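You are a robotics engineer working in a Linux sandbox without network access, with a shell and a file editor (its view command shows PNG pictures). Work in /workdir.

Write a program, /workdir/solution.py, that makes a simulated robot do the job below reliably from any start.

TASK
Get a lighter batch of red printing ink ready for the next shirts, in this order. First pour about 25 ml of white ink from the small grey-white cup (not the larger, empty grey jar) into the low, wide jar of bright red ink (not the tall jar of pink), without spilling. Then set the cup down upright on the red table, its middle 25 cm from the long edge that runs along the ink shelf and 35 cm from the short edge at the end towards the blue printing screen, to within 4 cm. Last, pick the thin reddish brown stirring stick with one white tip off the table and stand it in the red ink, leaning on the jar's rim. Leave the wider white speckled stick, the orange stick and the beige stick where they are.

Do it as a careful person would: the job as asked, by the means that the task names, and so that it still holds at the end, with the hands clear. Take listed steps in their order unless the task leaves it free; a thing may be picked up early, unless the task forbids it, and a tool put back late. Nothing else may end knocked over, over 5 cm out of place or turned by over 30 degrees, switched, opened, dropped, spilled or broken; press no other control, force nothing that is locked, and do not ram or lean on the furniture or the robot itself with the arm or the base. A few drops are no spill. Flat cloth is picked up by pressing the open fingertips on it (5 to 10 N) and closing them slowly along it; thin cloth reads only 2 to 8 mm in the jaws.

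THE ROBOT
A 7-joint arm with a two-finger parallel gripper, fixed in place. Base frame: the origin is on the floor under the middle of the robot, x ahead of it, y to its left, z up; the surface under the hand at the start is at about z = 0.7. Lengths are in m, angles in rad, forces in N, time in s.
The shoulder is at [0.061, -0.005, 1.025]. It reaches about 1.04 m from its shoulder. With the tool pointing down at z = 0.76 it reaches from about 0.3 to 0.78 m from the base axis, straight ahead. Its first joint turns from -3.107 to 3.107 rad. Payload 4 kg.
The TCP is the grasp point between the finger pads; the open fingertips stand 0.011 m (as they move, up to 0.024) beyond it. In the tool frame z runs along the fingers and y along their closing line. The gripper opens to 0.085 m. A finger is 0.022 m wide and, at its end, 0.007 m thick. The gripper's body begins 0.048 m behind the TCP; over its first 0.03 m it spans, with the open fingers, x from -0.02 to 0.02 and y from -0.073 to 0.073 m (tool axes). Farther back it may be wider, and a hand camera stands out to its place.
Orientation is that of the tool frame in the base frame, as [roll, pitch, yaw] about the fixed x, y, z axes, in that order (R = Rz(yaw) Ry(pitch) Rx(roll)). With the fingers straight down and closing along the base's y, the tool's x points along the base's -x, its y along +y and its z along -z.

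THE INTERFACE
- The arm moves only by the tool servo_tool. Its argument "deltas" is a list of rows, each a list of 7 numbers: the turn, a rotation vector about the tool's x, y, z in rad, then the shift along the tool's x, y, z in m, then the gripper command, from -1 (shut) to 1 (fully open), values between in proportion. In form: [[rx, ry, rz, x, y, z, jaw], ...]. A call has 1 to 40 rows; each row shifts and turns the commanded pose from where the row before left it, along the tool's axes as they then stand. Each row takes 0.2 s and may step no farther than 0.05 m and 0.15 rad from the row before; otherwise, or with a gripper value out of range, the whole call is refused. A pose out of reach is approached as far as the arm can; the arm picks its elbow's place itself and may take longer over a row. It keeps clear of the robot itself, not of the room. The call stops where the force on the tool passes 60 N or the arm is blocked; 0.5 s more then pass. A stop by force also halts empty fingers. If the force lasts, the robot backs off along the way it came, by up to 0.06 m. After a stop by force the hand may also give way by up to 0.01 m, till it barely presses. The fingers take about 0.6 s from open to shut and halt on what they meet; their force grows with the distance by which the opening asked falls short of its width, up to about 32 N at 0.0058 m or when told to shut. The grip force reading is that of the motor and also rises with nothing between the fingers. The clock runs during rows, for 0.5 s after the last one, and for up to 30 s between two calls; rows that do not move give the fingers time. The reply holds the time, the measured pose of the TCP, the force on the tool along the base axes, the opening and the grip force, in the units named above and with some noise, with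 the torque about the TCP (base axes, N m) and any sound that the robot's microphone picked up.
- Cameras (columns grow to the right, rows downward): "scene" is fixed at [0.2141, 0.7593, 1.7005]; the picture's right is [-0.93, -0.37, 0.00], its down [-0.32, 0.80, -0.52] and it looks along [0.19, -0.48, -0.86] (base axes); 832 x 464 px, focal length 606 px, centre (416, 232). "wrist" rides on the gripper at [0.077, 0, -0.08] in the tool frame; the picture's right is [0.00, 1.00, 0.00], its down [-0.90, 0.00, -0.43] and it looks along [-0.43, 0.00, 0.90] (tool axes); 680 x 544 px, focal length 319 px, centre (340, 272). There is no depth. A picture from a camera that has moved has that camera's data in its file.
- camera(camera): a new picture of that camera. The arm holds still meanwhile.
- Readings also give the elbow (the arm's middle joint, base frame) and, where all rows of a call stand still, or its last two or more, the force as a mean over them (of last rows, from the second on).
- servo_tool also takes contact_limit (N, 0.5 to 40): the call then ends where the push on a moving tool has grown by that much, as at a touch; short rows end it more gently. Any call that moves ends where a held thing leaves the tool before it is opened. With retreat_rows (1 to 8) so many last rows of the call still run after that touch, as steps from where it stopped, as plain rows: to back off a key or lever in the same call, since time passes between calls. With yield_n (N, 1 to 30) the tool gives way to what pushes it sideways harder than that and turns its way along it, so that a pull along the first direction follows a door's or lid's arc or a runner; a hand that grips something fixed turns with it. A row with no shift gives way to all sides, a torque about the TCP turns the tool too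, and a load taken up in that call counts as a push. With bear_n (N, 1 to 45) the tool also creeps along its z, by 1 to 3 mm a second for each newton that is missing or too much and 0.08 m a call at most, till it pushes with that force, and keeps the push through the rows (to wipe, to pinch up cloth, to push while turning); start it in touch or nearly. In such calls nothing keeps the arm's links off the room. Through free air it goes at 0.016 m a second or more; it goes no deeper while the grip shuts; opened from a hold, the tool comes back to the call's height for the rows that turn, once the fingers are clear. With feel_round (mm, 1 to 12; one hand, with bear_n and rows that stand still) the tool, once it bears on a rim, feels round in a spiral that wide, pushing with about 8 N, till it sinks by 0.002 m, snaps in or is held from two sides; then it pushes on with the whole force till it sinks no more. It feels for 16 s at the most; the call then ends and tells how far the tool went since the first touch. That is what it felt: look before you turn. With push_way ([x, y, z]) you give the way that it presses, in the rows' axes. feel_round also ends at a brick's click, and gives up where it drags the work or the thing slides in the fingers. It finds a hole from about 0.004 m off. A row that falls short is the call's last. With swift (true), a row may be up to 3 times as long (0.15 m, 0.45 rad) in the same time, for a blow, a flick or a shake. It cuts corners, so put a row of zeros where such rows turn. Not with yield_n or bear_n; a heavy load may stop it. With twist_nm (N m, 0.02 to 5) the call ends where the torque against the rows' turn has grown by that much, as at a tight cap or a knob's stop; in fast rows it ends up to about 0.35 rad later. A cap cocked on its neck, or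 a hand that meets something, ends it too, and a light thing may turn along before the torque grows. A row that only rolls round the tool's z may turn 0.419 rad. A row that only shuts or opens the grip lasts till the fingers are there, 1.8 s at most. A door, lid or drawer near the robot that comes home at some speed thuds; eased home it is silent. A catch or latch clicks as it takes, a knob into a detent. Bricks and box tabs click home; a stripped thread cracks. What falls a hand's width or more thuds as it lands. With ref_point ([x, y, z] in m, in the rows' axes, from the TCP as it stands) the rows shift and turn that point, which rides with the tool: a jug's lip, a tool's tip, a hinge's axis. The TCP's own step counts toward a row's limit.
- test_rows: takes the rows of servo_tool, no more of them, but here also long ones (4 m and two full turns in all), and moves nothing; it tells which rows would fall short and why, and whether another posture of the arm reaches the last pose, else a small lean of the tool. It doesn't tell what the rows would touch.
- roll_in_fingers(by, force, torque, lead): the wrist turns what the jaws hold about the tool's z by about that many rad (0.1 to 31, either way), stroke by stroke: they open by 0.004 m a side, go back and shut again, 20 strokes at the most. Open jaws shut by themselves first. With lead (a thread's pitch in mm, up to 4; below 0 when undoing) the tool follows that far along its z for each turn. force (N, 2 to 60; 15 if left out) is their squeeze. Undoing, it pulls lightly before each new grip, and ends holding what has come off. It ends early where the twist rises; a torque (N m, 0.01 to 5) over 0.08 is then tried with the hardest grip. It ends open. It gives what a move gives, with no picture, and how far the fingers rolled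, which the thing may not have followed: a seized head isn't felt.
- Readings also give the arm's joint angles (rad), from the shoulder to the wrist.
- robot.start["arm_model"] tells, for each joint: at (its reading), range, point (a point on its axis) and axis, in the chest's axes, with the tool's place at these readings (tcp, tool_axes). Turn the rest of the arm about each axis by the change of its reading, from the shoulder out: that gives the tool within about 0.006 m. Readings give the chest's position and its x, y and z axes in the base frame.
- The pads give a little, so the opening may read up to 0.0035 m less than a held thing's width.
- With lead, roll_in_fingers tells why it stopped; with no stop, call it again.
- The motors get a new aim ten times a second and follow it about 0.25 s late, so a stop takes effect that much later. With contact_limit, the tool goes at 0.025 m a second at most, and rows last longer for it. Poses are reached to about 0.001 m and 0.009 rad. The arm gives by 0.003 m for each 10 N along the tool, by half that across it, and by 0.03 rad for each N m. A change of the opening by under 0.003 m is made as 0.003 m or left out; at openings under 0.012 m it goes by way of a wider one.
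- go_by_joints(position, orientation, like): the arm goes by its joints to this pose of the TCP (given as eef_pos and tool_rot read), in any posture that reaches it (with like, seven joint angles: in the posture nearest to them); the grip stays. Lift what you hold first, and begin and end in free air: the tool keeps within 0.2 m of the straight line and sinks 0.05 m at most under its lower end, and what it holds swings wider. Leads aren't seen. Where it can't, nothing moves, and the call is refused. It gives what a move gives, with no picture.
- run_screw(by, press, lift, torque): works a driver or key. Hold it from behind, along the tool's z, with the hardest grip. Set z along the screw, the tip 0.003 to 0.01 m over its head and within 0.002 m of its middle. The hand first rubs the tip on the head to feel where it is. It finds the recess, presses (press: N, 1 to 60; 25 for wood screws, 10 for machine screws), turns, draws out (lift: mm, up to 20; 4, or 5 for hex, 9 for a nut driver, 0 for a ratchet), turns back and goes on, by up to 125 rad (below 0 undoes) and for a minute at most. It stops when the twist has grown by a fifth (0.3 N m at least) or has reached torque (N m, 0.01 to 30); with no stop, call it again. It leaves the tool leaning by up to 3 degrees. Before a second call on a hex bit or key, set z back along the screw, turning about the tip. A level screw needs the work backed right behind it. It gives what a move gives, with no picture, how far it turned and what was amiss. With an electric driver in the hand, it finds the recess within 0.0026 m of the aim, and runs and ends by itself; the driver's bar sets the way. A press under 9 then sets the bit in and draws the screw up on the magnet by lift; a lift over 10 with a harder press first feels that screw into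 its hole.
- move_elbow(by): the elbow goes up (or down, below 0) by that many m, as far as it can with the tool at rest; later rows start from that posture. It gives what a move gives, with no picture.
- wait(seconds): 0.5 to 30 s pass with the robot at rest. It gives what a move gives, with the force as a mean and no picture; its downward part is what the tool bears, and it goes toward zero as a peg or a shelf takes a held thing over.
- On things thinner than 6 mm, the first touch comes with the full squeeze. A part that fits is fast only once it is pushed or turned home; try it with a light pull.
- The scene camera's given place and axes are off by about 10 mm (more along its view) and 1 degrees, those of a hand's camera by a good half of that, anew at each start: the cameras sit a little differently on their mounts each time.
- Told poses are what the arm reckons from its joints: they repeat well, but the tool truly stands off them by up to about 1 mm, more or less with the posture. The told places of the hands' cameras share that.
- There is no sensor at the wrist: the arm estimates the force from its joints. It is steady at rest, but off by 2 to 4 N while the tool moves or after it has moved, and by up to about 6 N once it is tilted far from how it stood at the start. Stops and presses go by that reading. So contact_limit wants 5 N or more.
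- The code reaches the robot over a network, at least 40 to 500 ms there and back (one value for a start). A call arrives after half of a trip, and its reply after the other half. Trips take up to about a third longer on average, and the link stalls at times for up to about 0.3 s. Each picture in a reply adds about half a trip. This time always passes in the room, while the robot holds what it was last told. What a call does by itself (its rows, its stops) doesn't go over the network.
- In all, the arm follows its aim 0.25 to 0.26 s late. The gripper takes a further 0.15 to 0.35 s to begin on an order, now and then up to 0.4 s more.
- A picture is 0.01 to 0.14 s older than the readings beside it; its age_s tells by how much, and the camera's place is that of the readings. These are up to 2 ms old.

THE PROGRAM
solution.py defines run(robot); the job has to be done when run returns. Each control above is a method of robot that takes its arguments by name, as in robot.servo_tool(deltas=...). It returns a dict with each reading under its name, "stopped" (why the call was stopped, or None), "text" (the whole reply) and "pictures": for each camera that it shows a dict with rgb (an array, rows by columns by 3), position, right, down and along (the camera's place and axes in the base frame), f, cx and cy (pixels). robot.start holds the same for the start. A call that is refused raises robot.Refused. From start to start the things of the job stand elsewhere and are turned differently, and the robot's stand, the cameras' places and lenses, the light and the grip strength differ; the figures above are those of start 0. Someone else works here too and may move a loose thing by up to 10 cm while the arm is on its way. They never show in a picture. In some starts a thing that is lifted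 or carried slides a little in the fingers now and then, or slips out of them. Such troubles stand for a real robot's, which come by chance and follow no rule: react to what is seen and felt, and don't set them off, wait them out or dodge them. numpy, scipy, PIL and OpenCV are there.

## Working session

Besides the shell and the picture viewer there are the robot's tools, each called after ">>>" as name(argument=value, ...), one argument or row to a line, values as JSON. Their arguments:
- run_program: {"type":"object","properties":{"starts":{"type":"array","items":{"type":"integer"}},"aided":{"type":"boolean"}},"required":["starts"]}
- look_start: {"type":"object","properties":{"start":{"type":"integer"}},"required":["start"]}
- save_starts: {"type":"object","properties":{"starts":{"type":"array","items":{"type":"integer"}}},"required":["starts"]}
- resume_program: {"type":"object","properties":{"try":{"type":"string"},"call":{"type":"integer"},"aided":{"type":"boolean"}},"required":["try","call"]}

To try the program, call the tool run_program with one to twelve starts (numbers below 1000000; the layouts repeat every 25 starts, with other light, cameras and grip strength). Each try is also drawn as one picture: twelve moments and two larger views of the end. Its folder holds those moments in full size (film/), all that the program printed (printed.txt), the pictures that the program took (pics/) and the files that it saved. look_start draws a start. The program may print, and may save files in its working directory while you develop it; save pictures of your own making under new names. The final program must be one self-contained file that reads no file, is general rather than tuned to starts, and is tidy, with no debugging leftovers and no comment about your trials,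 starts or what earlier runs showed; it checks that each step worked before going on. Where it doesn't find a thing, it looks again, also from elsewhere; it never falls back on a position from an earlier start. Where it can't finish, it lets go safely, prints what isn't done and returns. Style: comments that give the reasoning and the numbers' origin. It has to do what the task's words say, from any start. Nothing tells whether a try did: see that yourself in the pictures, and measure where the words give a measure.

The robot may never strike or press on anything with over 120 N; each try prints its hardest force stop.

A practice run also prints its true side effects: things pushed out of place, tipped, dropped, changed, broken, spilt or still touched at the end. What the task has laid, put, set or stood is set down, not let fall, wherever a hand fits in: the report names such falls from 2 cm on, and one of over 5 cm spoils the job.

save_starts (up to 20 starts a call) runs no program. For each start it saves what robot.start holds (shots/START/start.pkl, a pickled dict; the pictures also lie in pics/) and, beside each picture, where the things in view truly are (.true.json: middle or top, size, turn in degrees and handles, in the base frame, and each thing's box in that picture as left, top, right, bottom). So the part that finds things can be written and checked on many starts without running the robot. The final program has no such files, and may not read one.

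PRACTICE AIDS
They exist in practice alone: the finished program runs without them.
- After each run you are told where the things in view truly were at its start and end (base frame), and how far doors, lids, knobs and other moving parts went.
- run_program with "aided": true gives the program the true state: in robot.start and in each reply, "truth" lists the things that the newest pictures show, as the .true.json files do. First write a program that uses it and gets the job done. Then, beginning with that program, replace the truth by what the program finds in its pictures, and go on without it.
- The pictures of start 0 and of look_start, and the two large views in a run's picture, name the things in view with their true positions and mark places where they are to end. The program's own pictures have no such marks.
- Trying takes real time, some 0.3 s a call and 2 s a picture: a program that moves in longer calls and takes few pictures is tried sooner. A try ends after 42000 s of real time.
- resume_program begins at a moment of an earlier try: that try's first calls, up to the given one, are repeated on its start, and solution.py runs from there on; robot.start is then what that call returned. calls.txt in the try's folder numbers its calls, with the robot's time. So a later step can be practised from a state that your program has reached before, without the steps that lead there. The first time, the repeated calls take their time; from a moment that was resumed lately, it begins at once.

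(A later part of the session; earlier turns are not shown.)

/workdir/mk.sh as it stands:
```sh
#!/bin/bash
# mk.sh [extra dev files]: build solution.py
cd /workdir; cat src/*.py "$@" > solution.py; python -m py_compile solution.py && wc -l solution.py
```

```bash
cd /workdir && sed -n 1,330p src/e_job.py
```

```text
# ---------------------------------------------------------------- the job

CLEAR_Z = TABLE_Z + 0.29       # 7 cm over the tallest things on the table
# Leaning by 40 degrees, the palm stays behind the cup, and the hand ends as far the other
# way when the cup is tipped. The pads sit just under the rim.
GRASP_LEAN = rad(40)
GRASP_DEPTH = 0.021
CARRY_HEIGHT = 0.11            # clears the red jar by 2.5 cm
SIDES = rad([0, -20, 20, -40, 40])
LIP_AHEAD = 0.01               # of the jar's middle; thick ink falls straight down or creeps back
LOOK_TILT = rad(55)            # bares the upper wall; 160 ml would just reach the lip
ROCK = rad(8)                  # a paste that has set starts again after about 5 degrees
LIP_GAP = 0.018                # between the tipped cup and the jar's rim
# Foot near the far wall, shaft on the near rim: 0.12 m of the stick lie inside the jar, which
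# is more than half, so it rests. The grip has to be outside of the jar.
STICK_FOOT = 0.038
STICK_SLOPE = np.arctan2(JAR.height - JAR_FLOOR, STICK_FOOT + JAR_BORE)
STICK_GRIP = 0.16

# What the hand may hold, as balls (x, y, z, radius) in its own frame. The cup's frame sits in
# the middle of its rim, the stick's under the end of its white tip.
STICK = "stick"
BALLS = {CUP: np.array([(*(0.034 * heading(a) - depth * UP), 0.008)
                        for a in rad(np.arange(0, 360, 30.0)) for depth in (0.007, 0.047, 0.087)]),
         STICK: np.array([(-s, 0, 0.002, 0.007) for s in np.linspace(0.005, 0.21, 15)])}


class Job:
    def __init__(self, robot):
        self.robot = robot
        self.arm = Arm(robot)
        self.views = []            # pictures with an empty hand
        self.rims = {}             # vessel: the middle of its rim, as last seen standing
        self.stick = None          # its frame, as last seen lying
        self.load = None           # CUP, STICK or None
        self.hold = None           # the tool's pose in the load's frame
        self.taken_from = None     # the load's frame when the fingers closed on it
        self.misses = []           # places where a close look did not show the vessel sought
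        self.fill = None           # ml of white ink before the cup was first tipped
        self.tipped = False
        self.poured = False
        self.steeper = {PASTE: 0, RUNNY: 0}        # added to the tilt after too little ran out

    # ------------------------------------------------------------ looking

    def look(self):
        view = self.arm.look()
        if self.load is CUP:
            rim, axes = self.load_pose()
            view.hide(rim + 1.08 * CUP.radius * heading(rad(np.arange(0, 360, 15.0))) @ axes.T)
        elif self.load is None:
            self.views.append(view)
        return view

    def look_from(self, poses):
        """A picture from the first of these high poses that the arm can get to."""
        self.arm.rise(CLEAR_Z)
        for pose in poses:
            if self.load and self.arm.reaches(self.route(pose)):
                self.travel(pose)
                return self.look()
            if not self.load and self.arm.jump(pose):
                return self.look()
        raise Retry("the arm cannot get to a place to look from")

    def look_towards(self, azimuth, lean=GRASP_LEAN):
        """A wide picture from half way out; a held cup stays upright. Far to the side the arm
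        meets its own stand, so there the hand turns instead."""
        return self.look_from([Pose(at_height(0.49 * heading(share * azimuth), TABLE_Z + 0.49),
                                    tool_axes(azimuth, lean)) for share in (1, 0.8, 0.6, 0.4)])

    def fan(self):
        """Three pictures that cover the table between them."""
        return [self.look_towards(self.towards_table + aside) for aside in rad([-35, 0, 35])]

    def look_at(self, target, swing=0.0, beyond=0.0, height=0.4):
        """A close picture with an empty hand, turned by `swing` from straight outward. The
        camera stands `beyond` the target, or as near to that as the arm reaches with ease."""
        outward, way = heading(bearing(target)), bearing(target) + swing
        camera = at_height(target, TABLE_Z + height) + beyond * heading(way)
        options = []
        for back in np.arange(-0.09, 0.16, 0.015):
            axes = tool_axes(way - swing * max(back, 0) / 0.3, CAMERA_LEAN + np.arctan2(back, 0.3))
            pose = Pose(camera - back * outward - axes @ CAMERA, axes)
            options.append((self.arm.stretch([pose]) + 0.1 * abs(back), back, pose))
        return self.look_from([pose for *_, pose in sorted(options)])

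    def search(self, vessel, views):
        """Take the vessel's place from pictures of the whole table. The true one scores over
        0.45, and other jars under it; a place that has let a close look down ranks lower."""
        found = [(score - 0.15 * sum(level_distance(place, miss) < 0.04 for miss in self.misses), *place)
                 for score, place in rim_candidates(views, vessel, self.table.middle, self.table.half,
                                                    self.table.axes) if score > 0.3]
        if found:
            self.rims[vessel] = np.array(max(found)[1:])
        return bool(found)

    def search_again(self, vessel):
        """The fixed camera adds the table's near edge, which the fingers hide from the hand's."""
        views = self.fan() + [View(self.robot.camera(camera="scene")["pictures"]["scene"], np.zeros(6))]
        if not self.search(vessel, views):
            raise Retry(f"the {vessel.name} does not stand anywhere in view")

    def see(self, vessel, view):
        """Take the vessel's place from this picture; how far it is from the last, None if unseen."""
        rim = find_rim(view, vessel, self.rims[vessel])
        if rim is None:
            return None
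        moved = level_distance(rim.middle, self.rims[vessel])
        self.rims[vessel] = rim.middle
        return moved

    def confirm(self, vessel, within):
        """Look from where the hand is whether the vessel still stands where the plan has it."""
        moved = self.see(vessel, self.look())
        if moved is None or moved > within:
            raise Retry(f"the {vessel.name} is not where it was")

    def confirm_jar(self):
        """The same with a full hand, which has to search by itself if the jar is out of sight."""
        moved = self.see(JAR, self.look())
        if moved is None:
            self.search_again(JAR)
        if moved is None or moved > 0.01:
            raise Retry("the red jar is not where it was")

    def locate(self, vessel):
        """A fresh fix on the vessel from above, with an empty hand; returns the picture."""
        for swing in rad([0, 40, -40]):
            view = self.look_at(self.rims[vessel], swing)
            if self.see(vessel, view) is not None:
                return view
            self.misses.append(self.rims[vessel])
            self.search_again(vessel)
        raise Retry(f"the {vessel.name}'s rim cannot be made out")

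    def survey(self):
        start = self.robot.start["pictures"]
        scene = View(start["scene"], np.zeros(6))
        self.views = self.views or [self.arm.view(start["wrist"])]
        try:
            self.towards_table = Table([scene, *self.views]).direction
        except Retry:
            self.towards_table = bearing(self.arm.pose.place)
        self.fan()
        self.table = Table(self.views)
        self.towards_table = bearing(self.table.middle)
        for vessel in (CUP, JAR):
            if not self.search(vessel, [scene, *self.views]):
                self.search_again(vessel)
        self.calibrate()
        self.find_spot()
        for swing in rad([-45, 45]):
            self.look_at(self.spot, swing, beyond=0.08)
        self.room = Room(self.table, self.views, [(rim, v.radius) for v, rim in self.rims.items()])

    def calibrate(self):
        """Solve for the hand camera's mounting error from views all round both vessels."""
        for vessel in (JAR, CUP):
            self.locate(vessel)
            for swing in rad([-60, 0, 60]):
                self.see(vessel, self.look_at(self.rims[vessel], swing, beyond=0.07))
        sightings = {vessel: list(filter(None, (find_rim(view, vessel, rim, 0.03) for view in self.views)))
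                     for vessel, rim in self.rims.items()}
        # Sightings from before a vessel was moved do not fit in; the worst go one by one.
        while min(map(len, sightings.values())) >= 3:
            mount, circles, misses = solve_mount(sightings)
            vessel = max(misses, key=lambda v: max(misses[v]))
            if max(misses[vessel]) < 0.0008:
                self.arm.mount[:] = mount
                self.rims = circles
                return
            del sightings[vessel][np.argmax(misses[vessel])]
        del self.views[1:]
        raise Retry("the views of the cup and the jar do not agree")

    def find_spot(self):
        """Where the cup is to stand. The shelf lies along the edge away from the robot."""
        table = self.table = Table(self.views)
        end = table.screen_end(self.views)
        for side in (1, -1, 0.7, -0.7):
            if not end:
                corner = table.point(side * (table.half[0] + 0.25), table.half[1])
                end = table.screen_end([self.look_towards(bearing(corner), rad(65))])
        if not end:
            raise Retry("the blue printing screen is not in view")
        for axis, side, aim in ((0, end, (end, 0)), (1, 1, (-0.3 * end, 1))):
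            if not table.settle_edge(self.views, axis, side):
                self.look_at(table.point(*table.half * aim), beyond=-0.2, height=0.5)
                if not table.settle_edge(self.views, axis, side):
                    raise Retry("the table's edges cannot be made out")
        self.spot = table.point(end * (table.half[0] + TABLE_HANDLE - FROM_SCREEN_EDGE),
                                table.half[1] - FROM_SHELF_EDGE)

    # ------------------------------------------------------------ planning

    def load_pose(self):
        axes = self.arm.pose.axes @ self.hold.axes.T
        return Pose(self.arm.pose.place - axes @ self.hold.place, axes)

    def carrying(self, place, axes):
        """The tool's pose that puts the load's frame here."""
        return Pose(place + axes @ self.hold.place, axes @ self.hold.axes)

    def clearance(self, poses, target=None):
        """The least gap between the hand or its load and the things around, along these poses.
        The load may come as near to `target` as it likes, and so may an empty hand."""
        parts = [(HAND, None if self.load else target)]
        if self.load:
            own = BALLS[self.load]
            parts.append((np.column_stack([(own[:, :3] - self.hold.place) @ self.hold.axes, own[:, 3]]), target))
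        path, gaps = poses[:1] + between(poses, 0.02, 0.15), []
        for balls, allowed in parts:
            points = np.array([pose.place + balls[:, :3] @ pose.axes.T for pose in path])
            gaps += [(self.room.gap(points) - balls[:, 3]).min()]
            gaps += [(vessel_gap(points, vessel, rim) - balls[:, 3]).min()
                     for vessel, rim in self.rims.items() if vessel not in (allowed, self.load)]
        return min(gaps)

    def route(self, goal):
        """Up, across at the lowest height that is clear, and down: what is carried low falls little."""
        for level in TABLE_Z + np.array([0, 0.19, 0.23, 0.27, 0.31, 0.36]):
            across = self.arm.sweep(raised(self.arm.pose, level), raised(goal, level))
            if self.clearance(across) > 0.015:
                break
        return across + [goal]

    def choose(self, options, what, target=None):
        """Of (cost, poses, label) options, the one with room to spare that the arm can follow.
        More than 3 cm of room gains nothing; costs are in the same measure."""
        ranked = []
        for cost, poses, label in options:
            stretch = self.arm.stretch(poses)
            room = self.clearance(poses, target) if stretch < 0.07 else -1
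            if room > 0:
                ranked.append((cost + stretch / 2 - min(room, 0.03), len(ranked), poses, label))
        for *_, poses, label in sorted(ranked)[:40]:
            if self.arm.reaches(self.route(poses[0]) + poses[1:]):
                return poses, label
        raise Retry(f"there is no room or no reach to {what}")

    @staticmethod
    def ways(place):
        """Bearings for the hand at this place, each with a small cost for being turned aside."""
        return [(0.006 * swing ** 2, bearing(place) + swing) for swing in rad(np.arange(-140, 141, 10.0))]

    def travel(self, goal):
        self.arm.move(self.route(goal))

    # ------------------------------------------------------------ holding and letting go

    def close_on(self, load, frame, opening):
        self.arm.grip(opening)
        self.load, self.hold, self.taken_from = load, relative(self.arm.pose, frame), frame

    def holds(self):
        """Whether the jaws are kept open by the load; the pads give by up to 3.5 mm."""
        width = 2 * CUP.radius if self.load is CUP else STICK_WIDTH
        return self.load is not None and abs(self.arm.opening - width + 0.0015) < 0.0035

    def let_go(self):
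        """Open, draw the fingers back along themselves, and go up."""
        if self.load is CUP:
            self.rims[CUP] = at_height(self.load_pose().place, TABLE_Z + CUP.height)
        self.load = None
        self.arm.grip(min(self.arm.opening + 0.02, FULL_OPENING))
        if self.arm.pose.place[2] < CLEAR_Z - 0.05:
            back = shifted(self.arm.pose, -0.05 * self.arm.pose.axes[:, 2])
            self.arm.run_rows(self.arm.rows([back], 0.008, 0.1))
            self.arm.rise(CLEAR_Z)
        self.arm.grip(FULL_OPENING)

    def put_back(self):
        """Set the load down where it was taken, or else where the hand is."""
        rest = shifted(self.carrying(*self.taken_from), -0.005 * UP)
        try:
            self.travel(shifted(rest, 0.035 * UP))
            self.arm.feel([rest], 6, 0.003)
        except Retry:
            down = Pose(at_height(self.arm.pose.place, rest.place[2]), self.arm.pose.axes)
            self.arm.run_rows(self.arm.rows([down], 0.005, 0.1), contact_limit=6)
        self.let_go()

    def recover(self):
        """Get to where any step can start afresh: with the load held high, or the hand clear."""
        self.arm.wait(1)
        if self.holds():
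            self.arm.rise(self.carrying(*self.taken_from).place[2] + CARRY_HEIGHT)
        else:
            self.let_go()

    # ------------------------------------------------------------ the cup

    @staticmethod
    def grasp_poses(rim, way):
        """Above, behind and at the grasp, and lifted. The way in is level, so that the cup's
        round wall meets the pads gently if it is off the middle."""
        grasp = Pose(rim - GRASP_DEPTH * UP, tool_axes(way, GRASP_LEAN))
        behind = shifted(grasp, -0.035 * heading(way))
        return [shifted(behind, CARRY_HEIGHT * UP), behind, grasp, shifted(grasp, CARRY_HEIGHT * UP)]

    def take_cup(self):
        self.locate(CUP)
        options = [(cost, self.grasp_poses(self.rims[CUP], way), way) for cost, way in self.ways(self.rims[CUP])]
        (above, behind, *_), way = self.choose(options, "take the cup", CUP)
        self.travel(above)
        self.confirm(CUP, 0.006)
        if self.arm.feel([behind]):
            raise Retry("the hand met something beside the cup")
        self.confirm(CUP, 0.006)
        _, behind, grasp, lifted = self.grasp_poses(self.rims[CUP], way)
        if self.arm.feel([behind, grasp]):
            raise Retry("the fingers met the cup")
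        self.close_on(CUP, Pose(self.rims[CUP], turn(way * UP)), 0)
        self.check_cup()
        self.arm.move([lifted], step=0.01)
        self.check_cup()

    def check_cup(self):
        """Measure how the upright cup sits in the fingers; returns its ml of ink, None if unclear."""
        if not self.holds():
            raise Retry("the cup is not in the fingers")
        cup, ml = seat_of_cup(self.arm.look(), self.load_pose(), ink_level)
        if cup is None:
            self.put_back()
            raise Retry("the cup does not sit in the fingers as it should")
        self.hold = relative(self.arm.pose, cup)
        if ml and not self.tipped:
```

```bash
cd /workdir && sed -n '331,$p' src/e_job.py
```

```text
            # A jolt leaves ink on the wall, which can only make the level look too high.
            self.fill = min(ml, self.fill or ml)
        return ml

    def cup_hangs_low(self):
        """A slide takes up to 7 mm of the grip at once, and the pads need about 5 mm."""
        return self.load is CUP and -self.hold.place[2] < 0.013

    def pour_poses(self, way, side, tilts):
        """The cup tipped about its lip, which stays over the jar, as low as its wall or foot allows."""
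        towards = heading(way + side)
        poses = []
        for tilt in tilts:
            tip = tipped(way + side, tilt)
            rise = max(0, min(CUP.height * np.cos(tilt), (JAR.radius + LIP_AHEAD) / np.tan(tilt + 1e-6)))
            lip = self.rims[JAR] + (rise + LIP_GAP) * UP + LIP_AHEAD * towards
            poses.append(self.carrying(lip - CUP.radius * tip @ towards, tip @ turn(way * UP)))
        return poses

    def before_jar(self, way):
        """From here the camera sees the whole jar over the upright cup."""
        place = at_height(self.rims[JAR] - 0.14 * heading(way), TABLE_Z + CUP.height + CARRY_HEIGHT)
        return self.carrying(place, turn(way * UP))

    def reach_jar(self):
        """Bring the cup in front of the jar. Returns the hand's bearing, and how far aside from
        it the cup is to tip: that keeps the wrist nearer to the robot if the jar stands far out."""
        options = [(cost + 0.01 * abs(side),
                    [self.before_jar(way)] + self.pour_poses(way, side, rad(np.arange(0, 91, 15.0))),
                    (way, side))
                   for cost, way in self.ways(self.rims[JAR]) for side in SIDES]
        poses, plan = self.choose(options, "pour", JAR)
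        self.travel(poses[0])
        self.check_cup()
        if self.cup_hangs_low():
            raise Retry("the cup has slid too far down in the fingers")
        self.confirm_jar()
        return plan

    def cup_tilt(self):
        return np.arccos(min(self.load_pose().axes[2, 2], 1))

    def tip(self, plan, *tilts):
        """Tip the cup to each of these tilts in turn, without a pause."""
        stops = [self.cup_tilt(), *tilts]
        path = [tilt for start, end in zip(stops, stops[1:])
                for tilt in np.linspace(start, end, int(abs(end - start) / 0.12) + 2)[1:]]
        self.arm.move(self.pour_poses(*plan, path), step=0.03, angle=0.14)

    def watch_tipped_cup(self):
        """Check on the jar, and on how the cup sits: its weight may swing it back between the
        pads. Returns the kind of ink, None if unclear."""
        view, reckoned = self.look(), self.load_pose()
        if not self.holds():
            raise Retry("the cup is not in the fingers")
        if jar_match(view, self.rims[JAR]) < 0.55:
            raise Retry("the red jar is not where it was")
        # After one tipping the ink lies lower at the back, by about as much as the dose.
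        level = self.fill - DOSE_ML * self.tipped
        cup, ink = seat_of_cup(view, reckoned, lambda *seen: ink_mark(*seen, level))
        if cup:
            # The marks on the wall are good to half a degree, so less than one is no swing.
            swung = cup.axes[:, 2] @ reckoned.axes[:, 2] < np.cos(rad(1))
            self.hold = relative(self.arm.pose, Pose(cup.place, cup.axes if swung else reckoned.axes))
        return ink

    def drain(self, plan, tilt):
        """Hold the cup at this tilt until it has given what it will; True if ink is in the jar.
        A paste that rests behind the lip sets, so the cup is rocked back a little after each look."""
        self.tip(plan, tilt - rad(1.5))
        began = self.arm.reply["t"]
        for _ in range(3):
            self.watch_tipped_cup()
            self.tip(plan, tilt - ROCK, tilt)
        self.arm.wait(max(began + DRAIN_TIME - self.arm.reply["t"], 0.5))
        # The dose spreads over a sixth of the mouth; the first drops cover under a twentieth.
        return white_share(self.look(), self.rims[JAR]) > 0.06

    def pour(self):
        """The tilt alone decides how much stays in the cup, so a second go does not double the dose."""
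        if self.poured:
            return
        if self.cup_hangs_low():
            self.put_back()
        if self.load is not CUP:
            self.take_cup()
        plan = self.reach_jar()
        if not self.fill:
            raise Retry("the white ink's level cannot be made out")
        keep = self.fill - DOSE_ML
        try:
            self.tip(plan, LOOK_TILT)
            ink = self.watch_tipped_cup() or self.watch_tipped_cup() or PASTE
            if self.cup_hangs_low():
                raise Retry("the cup has slid too far down in the fingers")
            self.poured = self.drain(plan, ink.tilt + ink.per_ml * (110 - keep) + self.steeper[ink])
        finally:
            self.tipped = True
            self.tip(plan, 0)
        short = 0 if self.poured else DOSE_ML / 2
        if ink is RUNNY:
            # It lies level again at once, and can be measured to about 5 ml.
            self.arm.wait(2)
            short = (self.check_cup() or keep + short) - keep
        self.poured = short < 8
        if not self.poured:
            self.steeper[ink] += ink.per_ml * (short - 3)
            raise Retry("too little ink has run out")

    def cup_down_poses(self, spot, way):
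        standing = self.carrying(at_height(spot, TABLE_Z + CUP.height), turn(way * UP))
        return [shifted(standing, CARRY_HEIGHT * UP), standing, shifted(standing, -0.05 * standing.axes[:, 2])]

    def cup_stands_on_spot(self):
        self.locate(CUP)
        return level_distance(self.rims[CUP], self.spot) < 0.025

    def set_cup_down(self):
        if self.load is not CUP:
            if self.cup_stands_on_spot():
                return
            self.take_cup()
        # The spot is given to within 4 cm; a third of that may be spent on keeping clear.
        spots = [self.spot, *(self.spot + 0.013 * heading(rad(np.arange(0, 360, 60.0))))]
        options = [(cost + level_distance(spot, self.spot) / 2, self.cup_down_poses(spot, way), (spot, way))
                   for spot in spots for cost, way in self.ways(spot)]
        (above, standing, _), plan = self.choose(options, "set the cup down")
        self.travel(above)
        self.check_cup()
        self.arm.move([shifted(self.cup_down_poses(*plan)[1], 0.02 * UP)], step=0.015)
        self.check_cup()
        standing = self.cup_down_poses(*plan)[1]
        if not self.arm.feel([shifted(standing, 0.01 * UP), shifted(standing, -0.012 * UP)], 6, 0.003):
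            raise Retry("the table did not take the cup")
        self.let_go()
        if not self.cup_stands_on_spot():
            raise Retry("the cup does not stand on its spot")

    # ------------------------------------------------------------ the stick

    def search_stick(self, views):
        for view in reversed(views):
            stick = find_stick(view, self.table.middle, self.table.half, self.table.axes)
            if stick:
                return stick
        return None

    def locate_stick(self):
        near = self.stick or self.search_stick(self.views) or self.search_stick(self.fan())
        if near:
            self.stick = self.search_stick([self.look_at(near.place - 0.06 * near.axes[:, 0])])
        if not near or not self.stick:
            self.stick = self.search_stick(self.fan())
            raise Retry("the stick does not lie where it was looked for")

    def take_stick(self):
        self.locate_stick()
        stick = self.stick
        ready = Pose(stick.place - STICK_GRIP * stick.axes[:, 0] + 0.04 * UP,
                     tool_axes(bearing(stick.axes[:, 0]), 0))
        above = shifted(ready, CARRY_HEIGHT * UP)
        self.choose([(0, [above, ready], None)], "take the stick")
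        self.arm.grip(0.03)
        self.travel(above)
        self.arm.move([ready], step=0.015)
        if not stick_lies_at(self.arm.look(), stick):
            raise Retry("the stick is not where it was")
        # The stick is only 4 mm thick, so the fingers close along the table's felt height.
        if not self.arm.feel([shifted(ready, -0.03 * UP)], 7, 0.003):
            raise Retry("the fingers did not reach the table")
        self.close_on(STICK, stick, 0)
        if self.holds():
            self.arm.move([above], step=0.01)
        if not self.holds():
            raise Retry("the stick is not in the fingers")

    def stick_poses(self, way, roll):
        """Level over the jar, where the camera sees it; tipped over it; the tip just over its
        floor; the tip near the far wall and the shaft 2 mm over the rim; the hand drawn back."""
        rim = self.rims[JAR]

        def pose(forward, up, slope, roll):
            axes = tipped(way, slope) @ turn(way * UP) @ turn([roll, 0, 0])
            return self.carrying(rim + forward * heading(way) + up * UP, axes)

        floor, steep = JAR_FLOOR - JAR.height, STICK_SLOPE + rad(10)
        rest = pose(STICK_FOOT, floor + 0.002, STICK_SLOPE, roll)
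        return [pose(0.11, 0.07, 0, roll), pose(0.02, 0.04, steep, roll), pose(0.02, floor + 0.008, steep, roll),
                rest, shifted(rest, -0.05 * rest.axes[:, 2])]

    def stand_stick(self):
        if self.load is not STICK:
            self.take_stick()
        options = [(0.2 * cost + 0.02 * abs(roll), self.stick_poses(way, roll), (way, roll))
                   for cost, way in self.ways(self.rims[JAR]) for roll in rad([0, -20, 20, -35, 35])]
        poses, (way, roll) = self.choose(options, "stand the stick in the jar", JAR)
        self.travel(poses[0])
        self.confirm_jar()
        _, over, inside, rest, _ = self.stick_poses(way, roll)
        self.arm.move([over])
        # A stick that has sagged between the pads pivots back when its tip meets the jar's floor.
        self.arm.feel([inside, rest])
        self.let_go()
        if not stick_leans_in(self.locate(JAR), self.rims[JAR], way):
            raise Retry("the stick is not seen leaning in the jar")

    # ------------------------------------------------------------ all of it

    def attempt(self, step):
        """Run a step until it works. Each step starts from what the hand holds and sees."""
        for _ in range(8):
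            try:
                return step()
            except Retry as trouble:
                reason = str(trouble)
                print(f"Setback: {reason}.")
                self.recover()
        raise GiveUp(reason)


def run(robot):
    job = Job(robot)
    steps = [(job.survey, "finding the things"), (job.pour, "pouring the white ink"),
             (job.set_cup_down, "setting the cup down"), (job.stand_stick, "standing the stick in the ink")]
    try:
        while steps:
            job.attempt(steps[0][0])
            del steps[0]
    except (GiveUp, Retry, robot.Refused) as trouble:
        print(f"Stopped: {trouble}. Not done: {', '.join(name for _, name in steps)}.")
        if job.load:
            job.put_back()
```

```bash
cd /workdir && ./mk.sh dev/wrap.py
```

```text
1423 solution.py
```

>>> run_program(
  starts=[107,110,111,125,126,127,128,129,130,131,133,134],
  aided=true,
)

```text
start 107: the program ran to its end; ended at 318 s after 190 calls; force stops 0; side effects: none; picture: runs/022_start107/film.png
truly, at the start (base frame, m): white mixing cup middle [0.345, 0.389, 0.747], turned 46.0 degrees; red ink jar middle [0.524, 0.346, 0.743], turned 64.0 degrees; folding table top [0.474, 0.262, 0.7], turned -45.0 degrees; stirring stick middle [0.546, 0.037, 0.702], turned -45.0 degrees; sponge middle [0.168, 0.359, 0.718]; paper sheet middle [0.186, 0.359, 0.7], its own corners [[0.096, 0.279, 0.7], [0.246, 0.255, 0.7], [0.275, 0.439, 0.7], [0.125, 0.462, 0.7]], 100% lying open; open mixing tub middle [0.081, 0.541, 0.748], turned -45.0 degrees; empty grey jar middle [0.338, 0.642, 0.766], turned -45.0 degrees; pink jar middle [0.54, 0.549, 0.778], turned -45.0 degrees; stirring stick middle [0.637, 0.507, 0.811],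 turned 179.0 degrees; flat stick middle [-0.003, 0.517, 0.702], turned 46.0 degrees
truly, at the end (base frame, m): white mixing cup middle [0.659, 0.274, 0.747], turned 60.0 degrees; red ink jar middle [0.524, 0.346, 0.743], turned 64.0 degrees; folding table top [0.474, 0.262, 0.7], turned -45.0 degrees; stirring stick middle [0.491, 0.366, 0.776], turned -125.0 degrees
Setback: the arm did not get there (stopped in row 5: the held thing left the tool; the commanded pose is now the measured one).
Setback: the arm did not get there (stopped in row 28: the held thing left the tool; the commanded pose is now the measured one).
Setback: the stick does not lie where it was looked for.
Setback: the stick does not lie where it was looked for.
Setback: the stick does not lie where it was looked for.
Setback: the stick does not lie where it was looked for.
Setback: the stick does not lie where it was looked for.
Setback: the stick does not lie where it was looked for.
Stopped: the stick does not lie where it was looked for. Not done: standing the stick in the ink.
end at 317.5 calls 185 low elbow 1.2299

start 110: the program ran to its end; ended at 399 s after 210 calls; force stops 0; side effects: none; picture: runs/022_start110/film.png
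truly, at the start (base frame, m): white mixing cup middle [0.286, 0.52, 0.747], turned 152.0 degrees; red ink jar middle [0.462, 0.384, 0.743], turned -10.0 degrees; folding table top [0.474, 0.262, 0.7], turned -45.0 degrees; stirring stick middle [0.546, 0.037, 0.702], turned -45.0 degrees; sponge middle [0.168, 0.359, 0.718]; open mixing tub middle [0.081, 0.541, 0.748], turned -45.0 degrees; paper sheet middle [0.186, 0.359, 0.7], its own corners [[0.096, 0.279, 0.7], [0.246, 0.255, 0.7], [0.275, 0.439, 0.7], [0.125, 0.462, 0.7]], 100% lying open; empty grey jar middle [0.338, 0.642, 0.766], turned -45.0 degrees; flat stick middle [-0.003, 0.517, 0.702], turned 46.0 degrees
truly, at the end (base frame, m): white mixing cup middle [0.657, 0.278, 0.747], turned 127.0 degrees; red ink jar middle [0.462, 0.384, 0.743], turned -10.0 degrees; folding table top [0.474, 0.262, 0.7], turned -45.0 degrees; stirring stick middle [0.429, 0.404, 0.776], turned -120.0 degrees; red jar top [0.462, 0.384, 0.704], turned -10.0 degrees
truly, parts that move: sprayer trigger turns from 0 (shut) to 20 (open) degrees: -0 at the start, -0 to -0 on the way, -0 at the end
Setback: the cup does not sit in the fingers as it should.
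Setback: the arm did not get there (stopped in row 27: the held thing left the tool; the commanded pose is now the measured one).
Setback: the stick does not lie where it was looked for.
Setback: the stick does not lie where it was looked for.
Setback: the stick does not lie where it was looked for.
Setback: the stick does not lie where it was looked for.
Setback: the stick does not lie where it was looked for.
Setback: the stick does not lie where it was looked for.
Setback: the stick does not lie where it was looked for.
Stopped: the stick does not lie where it was looked for. Not done: standing the stick in the ink.
end at 399.1 calls 205 low elbow 1.1601

start 111: the program ran to its end; ended at 174 s after 94 calls; force stops 0; side effects: none; picture: runs/022_start111/film.png
truly, at the start (base frame, m): white mixing cup middle [0.322, 0.401, 0.747], turned -42.0 degrees; red ink jar middle [0.551, 0.419, 0.743], turned -83.0 degrees; folding table top [0.474, 0.332, 0.7], turned -45.0 degrees; stirring stick middle [0.546, 0.108, 0.702], turned -45.0 degrees; red jar top [0.551, 0.419, 0.704], turned -83.0 degrees
truly, at the end (base frame, m): white mixing cup middle [0.664, 0.337, 0.747], turned 24.0 degrees; red ink jar middle [0.55, 0.42, 0.743], turned -83.0 degrees; folding table top [0.474, 0.332, 0.7], turned -45.0 degrees; stirring stick middle [0.526, 0.449, 0.776], turned -140.0 degrees; red jar top [0.55, 0.42, 0.704], turned -83.0 degrees; stirring stick middle [0.637, 0.577, 0.811], turned 179.0 degrees; green jar middle [0.636, 0.561, 0.78], turned -45.0 degrees; pink jar middle [0.54, 0.619, 0.778], turned -45.0 degrees; blue jar middle [0.738, 0.518, 0.778], turned -45.0 degrees; stirring stick middle [0.775, 0.413, 0.757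], turned -86.0 degrees; yellow mixing cup middle [0.818, 0.416, 0.729], turned -45.0 degrees; oil pouch middle [0.809, 0.197, 0.802], turned -45.0 degrees; empty grey jar middle [0.338, 0.713, 0.766], turned -45.0 degrees; paper sheet middle [0.186, 0.429, 0.7], its own corners [[0.096, 0.349, 0.7], [0.246, 0.325, 0.7], [0.276, 0.509, 0.7], [0.125, 0.533, 0.7]], 100% lying open
end at 174.0 calls 90 low elbow 1.0761

start 125: the program ran to its end; ended at 204 s after 109 calls; force stops 0; side effects: none; picture: runs/022_start125/film.png
truly, at the start (base frame, m): white mixing cup middle [0.32, 0.491, 0.747], turned 142.0 degrees; red ink jar middle [0.453, 0.38, 0.743], turned 81.0 degrees; folding table top [0.474, 0.262, 0.7], turned -45.0 degrees; stirring stick middle [0.546, 0.037, 0.702], turned -45.0 degrees; red jar top [0.453, 0.38, 0.704], turned 81.0 degrees; sponge middle [0.168, 0.358, 0.718]; paper sheet middle [0.186, 0.359, 0.7], its own corners [[0.096, 0.279, 0.7], [0.246, 0.255, 0.7], [0.276, 0.438, 0.7], [0.125, 0.462, 0.7]], 100% lying open; open mixing tub middle [0.081, 0.541, 0.748], turned -45.0 degrees; empty grey jar middle [0.338, 0.642, 0.766], turned -45.0 degrees; pink jar middle [0.54, 0.549, 0.778], turned -45.0 degrees
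truly, at the end (base frame, m): white mixing cup middle [0.661, 0.277, 0.747], turned 128.0 degrees; red ink jar middle [0.452, 0.38, 0.743], turned 81.0 degrees; folding table top [0.474, 0.262, 0.7], turned -45.0 degrees; stirring stick middle [0.417, 0.393, 0.776], turned -111.0 degrees; red jar top [0.452, 0.38, 0.704], turned 81.0 degrees; pink jar middle [0.54, 0.549, 0.778], turned -45.0 degrees; stirring stick middle [0.637, 0.506, 0.811], turned 179.0 degrees; green jar middle [0.636, 0.491, 0.78], turned -45.0 degrees; sponge middle [0.168, 0.358, 0.718]; paper sheet middle [0.186, 0.359, 0.7], its own corners [[0.096, 0.279, 0.7], [0.246, 0.255, 0.7], [0.276, 0.438, 0.7], [0.125, 0.462, 0.7]], 100% lying open; empty grey jar middle [0.338, 0.642, 0.766], turned -45.0 degrees; blue jar middle [0.738, 0.448, 0.778], turned -45.0 degrees; stirring stick middle [0.775, 0.342, 0.757], turned -86.0 degrees
truly, parts that move: sprayer trigger turns from 0 (shut) to 20 (open) degrees: -0 at the start, -0 to -0 on the way, -0 at the end
Setback: the stick is not where it was.
end at 203.4 calls 104 low elbow 1.1331

start 126: the program ran to its end; ended at 169 s after 95 calls; force stops 0; side effects: none; picture: runs/022_start126/film.png
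truly, at the start (base frame, m): white mixing cup middle [0.342, 0.516, 0.747], turned -41.0 degrees; red ink jar middle [0.418, 0.387, 0.743], turned -141.0 degrees; folding table top [0.403, 0.333, 0.7], turned -45.0 degrees; stirring stick middle [0.475, 0.108, 0.702], turned -45.0 degrees; red jar top [0.418, 0.387, 0.704], turned -141.0 degrees; sponge middle [0.097, 0.429, 0.718]; paper sheet middle [0.115, 0.429, 0.7], its own corners [[0.026, 0.349, 0.7], [0.176, 0.326, 0.7], [0.205, 0.509, 0.7], [0.055, 0.533, 0.7]], 100% lying open; open mixing tub middle [0.01, 0.612, 0.748], turned -45.0 degrees
truly, at the end (base frame, m): white mixing cup middle [0.578, 0.337, 0.747], turned -28.0 degrees; red ink jar middle [0.418, 0.387, 0.743], turned -141.0 degrees; folding table top [0.403, 0.333, 0.7], turned -45.0 degrees; stirring stick middle [0.38, 0.39, 0.776], turned -96.0 degrees; red jar top [0.418, 0.387, 0.704], turned -141.0 degrees; stirring stick middle [0.566, 0.577, 0.811], turned 179.0 degrees; green jar middle [0.565, 0.562, 0.78], turned -45.0 degrees; pink jar middle [0.469, 0.62, 0.778], turned -45.0 degrees; blue jar middle [0.667, 0.519, 0.778], turned -45.0 degrees; stirring stick middle [0.704, 0.413, 0.757], turned -86.0 degrees; paper sheet middle [0.115, 0.429, 0.7], its own corners [[0.026, 0.349, 0.7], [0.176, 0.326, 0.7], [0.205, 0.509, 0.7], [0.055, 0.533, 0.7]], 100% lying open; sponge middle [0.097, 0.429, 0.718]; oil pouch middle [0.739, 0.198, 0.802], turned -45.0 degrees; empty grey jar middle [0.267, 0.713, 0.766], turned -45.0 degrees
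end at 169.1 calls 91 low elbow 1.231

start 127: the program ran to its end; ended at 200 s after 114 calls; force stops 0; side effects: none; picture: runs/022_start127/film.png
truly, at the start (base frame, m): white mixing cup middle [0.414, 0.419, 0.747], turned 52.0 degrees; red ink jar middle [0.624, 0.405, 0.743], turned -70.0 degrees; folding table top [0.58, 0.297, 0.7], turned -45.0 degrees; stirring stick middle [0.652, 0.073, 0.702], turned -45.0 degrees; sponge middle [0.274, 0.394, 0.718]; paper sheet middle [0.292, 0.394, 0.7], its own corners [[0.202, 0.314, 0.7], [0.352, 0.29, 0.7], [0.381, 0.474, 0.7], [0.231, 0.498, 0.7]], 100% lying open
truly, at the end (base frame, m): white mixing cup middle [0.762, 0.309, 0.747], turned 47.0 degrees; red ink jar middle [0.624, 0.405, 0.743], turned -70.0 degrees; folding table top [0.58, 0.297, 0.7], turned -45.0 degrees; stirring stick middle [0.599, 0.434, 0.776], turned -140.0 degrees; red jar top [0.624, 0.405, 0.704], turned -70.0 degrees; stirring stick middle [0.743, 0.542, 0.811], turned 179.0 degrees; green jar middle [0.742, 0.526, 0.78], turned -45.0 degrees; pink jar middle [0.646, 0.584, 0.778], turned -45.0 degrees; blue jar middle [0.843, 0.483, 0.778], turned -45.0 degrees; stirring stick middle [0.881, 0.378, 0.757], turned -86.0 degrees; empty grey jar middle [0.444, 0.678, 0.766], turned -45.0 degrees; paper sheet middle [0.292, 0.394, 0.7], its own corners [[0.202, 0.314, 0.7], [0.352, 0.29, 0.7], [0.381, 0.474, 0.7], [0.231, 0.498, 0.7]], 100% lying open; sponge middle [0.274, 0.394, 0.718]; yellow mixing cup middle [0.924, 0.382, 0.729], turned -45.0 degrees; oil pouch middle [0.915, 0.163, 0.802], turned -45.0 degrees
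Setback: the arm did not get there (stopped in row 5: the held thing left the tool; the commanded pose is now the measured one).
end at 200.3 calls 108 low elbow 1.18

start 128: the program ran to its end; ended at 198 s after 100 calls; force stops 0; side effects: none; picture: runs/022_start128/film.png
truly, at the start (base frame, m): white mixing cup middle [0.348, -0.009, 0.747], turned -161.0 degrees; red ink jar middle [0.506, -0.102, 0.743], turned -138.0 degrees; folding table top [0.47, -0.15, 0.7], turned -90.0 degrees; stirring stick middle [0.362, -0.36, 0.702], turned -90.0 degrees; red jar top [0.506, -0.102, 0.704], turned -138.0 degrees; sponge middle [0.322, 0.135, 0.718]; empty grey jar middle [0.643, 0.215, 0.766], turned -90.0 degrees; paper sheet middle [0.335, 0.122, 0.7], its own corners [[0.215, 0.129, 0.7], [0.304, 0.006, 0.7], [0.455, 0.115, 0.7], [0.366, 0.238, 0.7]], 100% lying open; open mixing tub middle [0.39, 0.325, 0.748], turned -90.0 degrees
truly, at the end (base frame, m): white mixing cup middle [0.599, -0.269, 0.747], turned 85.0 degrees; red ink jar middle [0.507, -0.103, 0.743], turned -138.0 degrees; folding table top [0.47, -0.15, 0.7], turned -90.0 degrees; stirring stick middle [0.476, -0.082, 0.776], turned -122.0 degrees; red jar top [0.507, -0.103, 0.704], turned -138.0 degrees; stirring stick middle [0.758, -0.092, 0.811], turned 134.0 degrees; pink jar middle [0.72, 0.006, 0.778], turned -90.0 degrees; green jar middle [0.747, -0.103, 0.78], turned -90.0 degrees; sponge middle [0.322, 0.135, 0.718]; paper sheet middle [0.335, 0.122, 0.7], its own corners [[0.215, 0.129, 0.7], [0.304, 0.006, 0.7], [0.455, 0.115, 0.7], [0.366, 0.238, 0.7]], 100% lying open; blue jar middle [0.788, -0.205, 0.778], turned -90.0 degrees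; stirring stick middle [0.74, -0.306, 0.757], turned -131.0 degrees; empty grey jar middle [0.643, 0.215, 0.766], turned -90.0 degrees
end at 197.5 calls 90 low elbow 1.2519

start 129: the program ran to its end; ended at 169 s after 94 calls; force stops 0; side effects: none; picture: runs/022_start129/film.png
truly, at the start (base frame, m): white mixing cup middle [0.565, 0.543, 0.747], turned 36.0 degrees; red ink jar middle [0.68, 0.412, 0.743], turned 73.0 degrees; folding table top [0.615, 0.333, 0.7], turned -45.0 degrees; stirring stick middle [0.688, 0.108, 0.702], turned -45.0 degrees
truly, at the end (base frame, m): white mixing cup middle [0.807, 0.337, 0.747], turned 4.0 degrees; red ink jar middle [0.679, 0.413, 0.743], turned 73.0 degrees; folding table top [0.615, 0.333, 0.7], turned -45.0 degrees; stirring stick middle [0.657, 0.443, 0.776], turned -148.0 degrees; red jar top [0.679, 0.413, 0.704], turned 73.0 degrees; stirring stick middle [0.778, 0.577, 0.811], turned 179.0 degrees; green jar middle [0.778, 0.562, 0.78], turned -45.0 degrees; pink jar middle [0.681, 0.62, 0.778], turned -45.0 degrees; blue jar middle [0.879, 0.519, 0.778], turned -45.0 degrees; stirring stick middle [0.916, 0.413, 0.757], turned -86.0 degrees; yellow mixing cup middle [0.959, 0.417, 0.729], turned -45.0 degrees; oil pouch middle [0.951, 0.198, 0.802], turned -45.0 degrees; empty grey jar middle [0.479, 0.713, 0.766], turned -45.0 degrees; paper sheet middle [0.327, 0.429, 0.7], its own corners [[0.238, 0.349, 0.7], [0.388, 0.326, 0.7], [0.417, 0.509, 0.7], [0.267, 0.533, 0.7]], 100% lying open; sponge middle [0.309, 0.429, 0.718]
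end at 169.2 calls 90 low elbow 1.1851

start 130: the program ran to its end; ended at 235 s after 113 calls; force stops 0; side effects: none; picture: runs/022_start130/film.png
truly, at the start (base frame, m): white mixing cup middle [0.268, 0.329, 0.747], turned -146.0 degrees; red ink jar middle [0.447, 0.422, 0.743], turned 35.0 degrees; folding table top [0.403, 0.333, 0.7], turned -45.0 degrees; stirring stick middle [0.475, 0.108, 0.702], turned -45.0 degrees; sponge middle [0.097, 0.429, 0.718]; paper sheet middle [0.115, 0.429, 0.7], its own corners [[0.026, 0.349, 0.7], [0.176, 0.326, 0.7], [0.205, 0.509, 0.7], [0.055, 0.533, 0.7]], 100% lying open; open mixing tub middle [0.01, 0.612, 0.748], turned -45.0 degrees; flat stick middle [-0.074, 0.588, 0.702], turned 46.0 degrees; empty grey jar middle [0.267, 0.713, 0.766], turned -45.0 degrees
truly, at the end (base frame, m): white mixing cup middle [0.589, 0.343, 0.747], turned -85.0 degrees; red ink jar middle [0.449, 0.42, 0.743], turned 35.0 degrees; folding table top [0.403, 0.333, 0.7], turned -45.0 degrees; stirring stick middle [0.416, 0.438, 0.776], turned -120.0 degrees; red jar top [0.449, 0.42, 0.704], turned 35.0 degrees; stirring stick middle [0.566, 0.577, 0.811], turned 179.0 degrees; green jar middle [0.565, 0.562, 0.78], turned -45.0 degrees; pink jar middle [0.469, 0.62, 0.778], turned -45.0 degrees; blue jar middle [0.667, 0.519, 0.778], turned -45.0 degrees; stirring stick middle [0.704, 0.413, 0.757], turned -86.0 degrees; yellow mixing cup middle [0.747, 0.417, 0.729], turned -45.0 degrees; empty grey jar middle [0.267, 0.713, 0.766], turned -45.0 degrees; paper sheet middle [0.115, 0.429, 0.7], its own corners [[0.026, 0.349, 0.7], [0.176, 0.326, 0.7], [0.205, 0.509, 0.7], [0.055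, 0.533, 0.7]], 100% lying open; oil pouch middle [0.739, 0.198, 0.802], turned -45.0 degrees; sponge middle [0.097, 0.429, 0.718]
Setback: the arm did not get there (stopped in row 12: the held thing left the tool; the commanded pose is now the measured one).
end at 234.8 calls 108 low elbow 1.167

start 131: the program ran to its end; ended at 256 s after 114 calls; force stops 0; side effects: spilled 4 ml or g; something was spilt; picture: runs/022_start131/film.png
truly, at the start (base frame, m): white mixing cup middle [0.592, 0.132, 0.747], turned -8.0 degrees; red ink jar middle [0.498, -0.067, 0.743], turned 147.0 degrees; folding table top [0.47, -0.1, 0.7], turned -90.0 degrees; stirring stick middle [0.362, -0.31, 0.702], turned -90.0 degrees; red jar top [0.498, -0.067, 0.704], turned 147.0 degrees; stirring stick middle [0.758, -0.043, 0.811], turned 134.0 degrees; green jar middle [0.747, -0.053, 0.78], turned -90.0 degrees; pink jar middle [0.72, 0.056, 0.778], turned -90.0 degrees; blue jar middle [0.788, -0.155, 0.778], turned -90.0 degrees; stirring stick middle [0.74, -0.256, 0.757], turned -131.0 degrees
truly, at the end (base frame, m): white mixing cup middle [0.6, -0.219, 0.747], turned -65.0 degrees; red ink jar middle [0.499, -0.067, 0.743], turned 147.0 degrees; folding table top [0.47, -0.1, 0.7], turned -90.0 degrees; stirring stick middle [0.363, -0.039, 0.746], turned -111.0 degrees; red jar top [0.499, -0.067, 0.704], turned 147.0 degrees; stirring stick middle [0.758, -0.043, 0.811], turned 134.0 degrees; pink jar middle [0.72, 0.056, 0.778], turned -90.0 degrees; green jar middle [0.747, -0.053, 0.78], turned -90.0 degrees; sponge middle [0.322, 0.185, 0.718]; paper sheet middle [0.335, 0.172, 0.7], its own corners [[0.215, 0.179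, 0.7], [0.304, 0.056, 0.7], [0.455, 0.165, 0.7], [0.366, 0.288, 0.7]], 100% lying open; blue jar middle [0.788, -0.155, 0.778], turned -90.0 degrees; stirring stick middle [0.74, -0.256, 0.757], turned -131.0 degrees; empty grey jar middle [0.643, 0.265, 0.766], turned -90.0 degrees
truly, parts that move: sprayer trigger turns from 0 (shut) to 20 (open) degrees: -0 at the start, -0 to -0 on the way, -0 at the end
Setback: the arm did not get there (stopped in row 7: the held thing left the tool; the commanded pose is now the measured one).
end at 255.2 calls 109 low elbow 1.1659

start 133: the program ran to its end; ended at 182 s after 94 calls; force stops 0; side effects: none; picture: runs/022_start133/film.png
truly, at the start (base frame, m): white mixing cup middle [0.366, 0.2, 0.747], turned -40.0 degrees; red ink jar middle [0.499, 0.359, 0.743], turned 22.0 degrees; folding table top [0.474, 0.262, 0.7], turned -45.0 degrees; stirring stick middle [0.546, 0.037, 0.702], turned -45.0 degrees; red jar top [0.499, 0.359, 0.704], turned 22.0 degrees; sponge middle [0.168, 0.358, 0.718]; paper sheet middle [0.186, 0.359, 0.7], its own corners [[0.096, 0.279, 0.7], [0.246, 0.255, 0.7], [0.276, 0.438, 0.7], [0.125, 0.462, 0.7]], 100% lying open; pink jar middle [0.54, 0.549, 0.778], turned -45.0 degrees; stirring stick middle [0.637, 0.506, 0.811], turned 179.0 degrees; green jar middle [0.636, 0.491, 0.78], turned -45.0 degrees; empty grey jar middle [0.338, 0.642, 0.766], turned -45.0 degrees
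truly, at the end (base frame, m): white mixing cup middle [0.658, 0.275, 0.747], turned 23.0 degrees; red ink jar middle [0.499, 0.359, 0.743], turned 22.0 degrees; folding table top [0.474, 0.262, 0.7], turned -45.0 degrees; stirring stick middle [0.464, 0.374, 0.776], turned -116.0 degrees; red jar top [0.499, 0.359, 0.704], turned 22.0 degrees; stirring stick middle [0.637, 0.506, 0.811], turned 179.0 degrees; pink jar middle [0.54, 0.549, 0.778], turned -45.0 degrees; green jar middle [0.636, 0.491, 0.78], turned -45.0 degrees; blue jar middle [0.738, 0.448, 0.778], turned -45.0 degrees; stirring stick middle [0.775, 0.342, 0.757], turned -86.0 degrees; empty grey jar middle [0.338, 0.642, 0.766], turned -45.0 degrees; paper sheet middle [0.186, 0.359, 0.7], its own corners [[0.096, 0.279, 0.7], [0.246, 0.255, 0.7], [0.276, 0.438, 0.7], [0.125, 0.462, 0.7]], 100% lying open; sponge middle [0.168, 0.358, 0.718]; yellow mixing cup middle [0.818, 0.346, 0.729], turned -45.0 degrees
end at 182.3 calls 90 low elbow 1.147

start 134: the program ran to its end; ended at 243 s after 129 calls; force stops 0; side effects: none; picture: runs/022_start134/film.png
truly, at the start (base frame, m): white mixing cup middle [0.346, 0.564, 0.747], turned -133.0 degrees; red ink jar middle [0.423, 0.457, 0.743], turned -147.0 degrees; folding table top [0.368, 0.368, 0.7], turned -45.0 degrees; stirring stick middle [0.44, 0.143, 0.702], turned -45.0 degrees; red jar top [0.423, 0.457, 0.704], turned -147.0 degrees; stirring stick middle [0.531, 0.613, 0.811], turned 179.0 degrees
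truly, at the end (base frame, m): white mixing cup middle [0.547, 0.373, 0.747], turned -77.0 degrees; red ink jar middle [0.422, 0.457, 0.743], turned -147.0 degrees; folding table top [0.368, 0.368, 0.7], turned -45.0 degrees; stirring stick middle [0.391, 0.478, 0.776], turned -126.0 degrees; red jar top [0.422, 0.457, 0.704], turned -147.0 degrees; stirring stick middle [0.531, 0.612, 0.811], turned 179.0 degrees; green jar middle [0.53, 0.597, 0.78], turned -45.0 degrees; pink jar middle [0.434, 0.655, 0.778], turned -45.0 degrees; blue jar middle [0.631, 0.554, 0.778], turned -45.0 degrees; stirring stick middle [0.669, 0.448, 0.757], turned -86.0 degrees; yellow mixing cup middle [0.712, 0.452, 0.729], turned -45.0 degrees; oil pouch middle [0.703, 0.233, 0.802], turned -45.0 degrees; empty grey jar middle [0.232, 0.748, 0.766], turned -45.0 degrees; paper sheet middle [0.08, 0.465, 0.7], its own corners [[-0.01, 0.385, 0.7], [0.14, 0.361, 0.7], [0.169, 0.545, 0.7], [0.019, 0.568, 0.7]], 100% lying open; sponge middle [0.061, 0.465, 0.718]
Setback: the stick is not where it was.
Setback: the arm did not get there (stopped in row 13: the held thing left the tool; the commanded pose is now the measured one).
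end at 242.8 calls 122 low elbow 1.232
```

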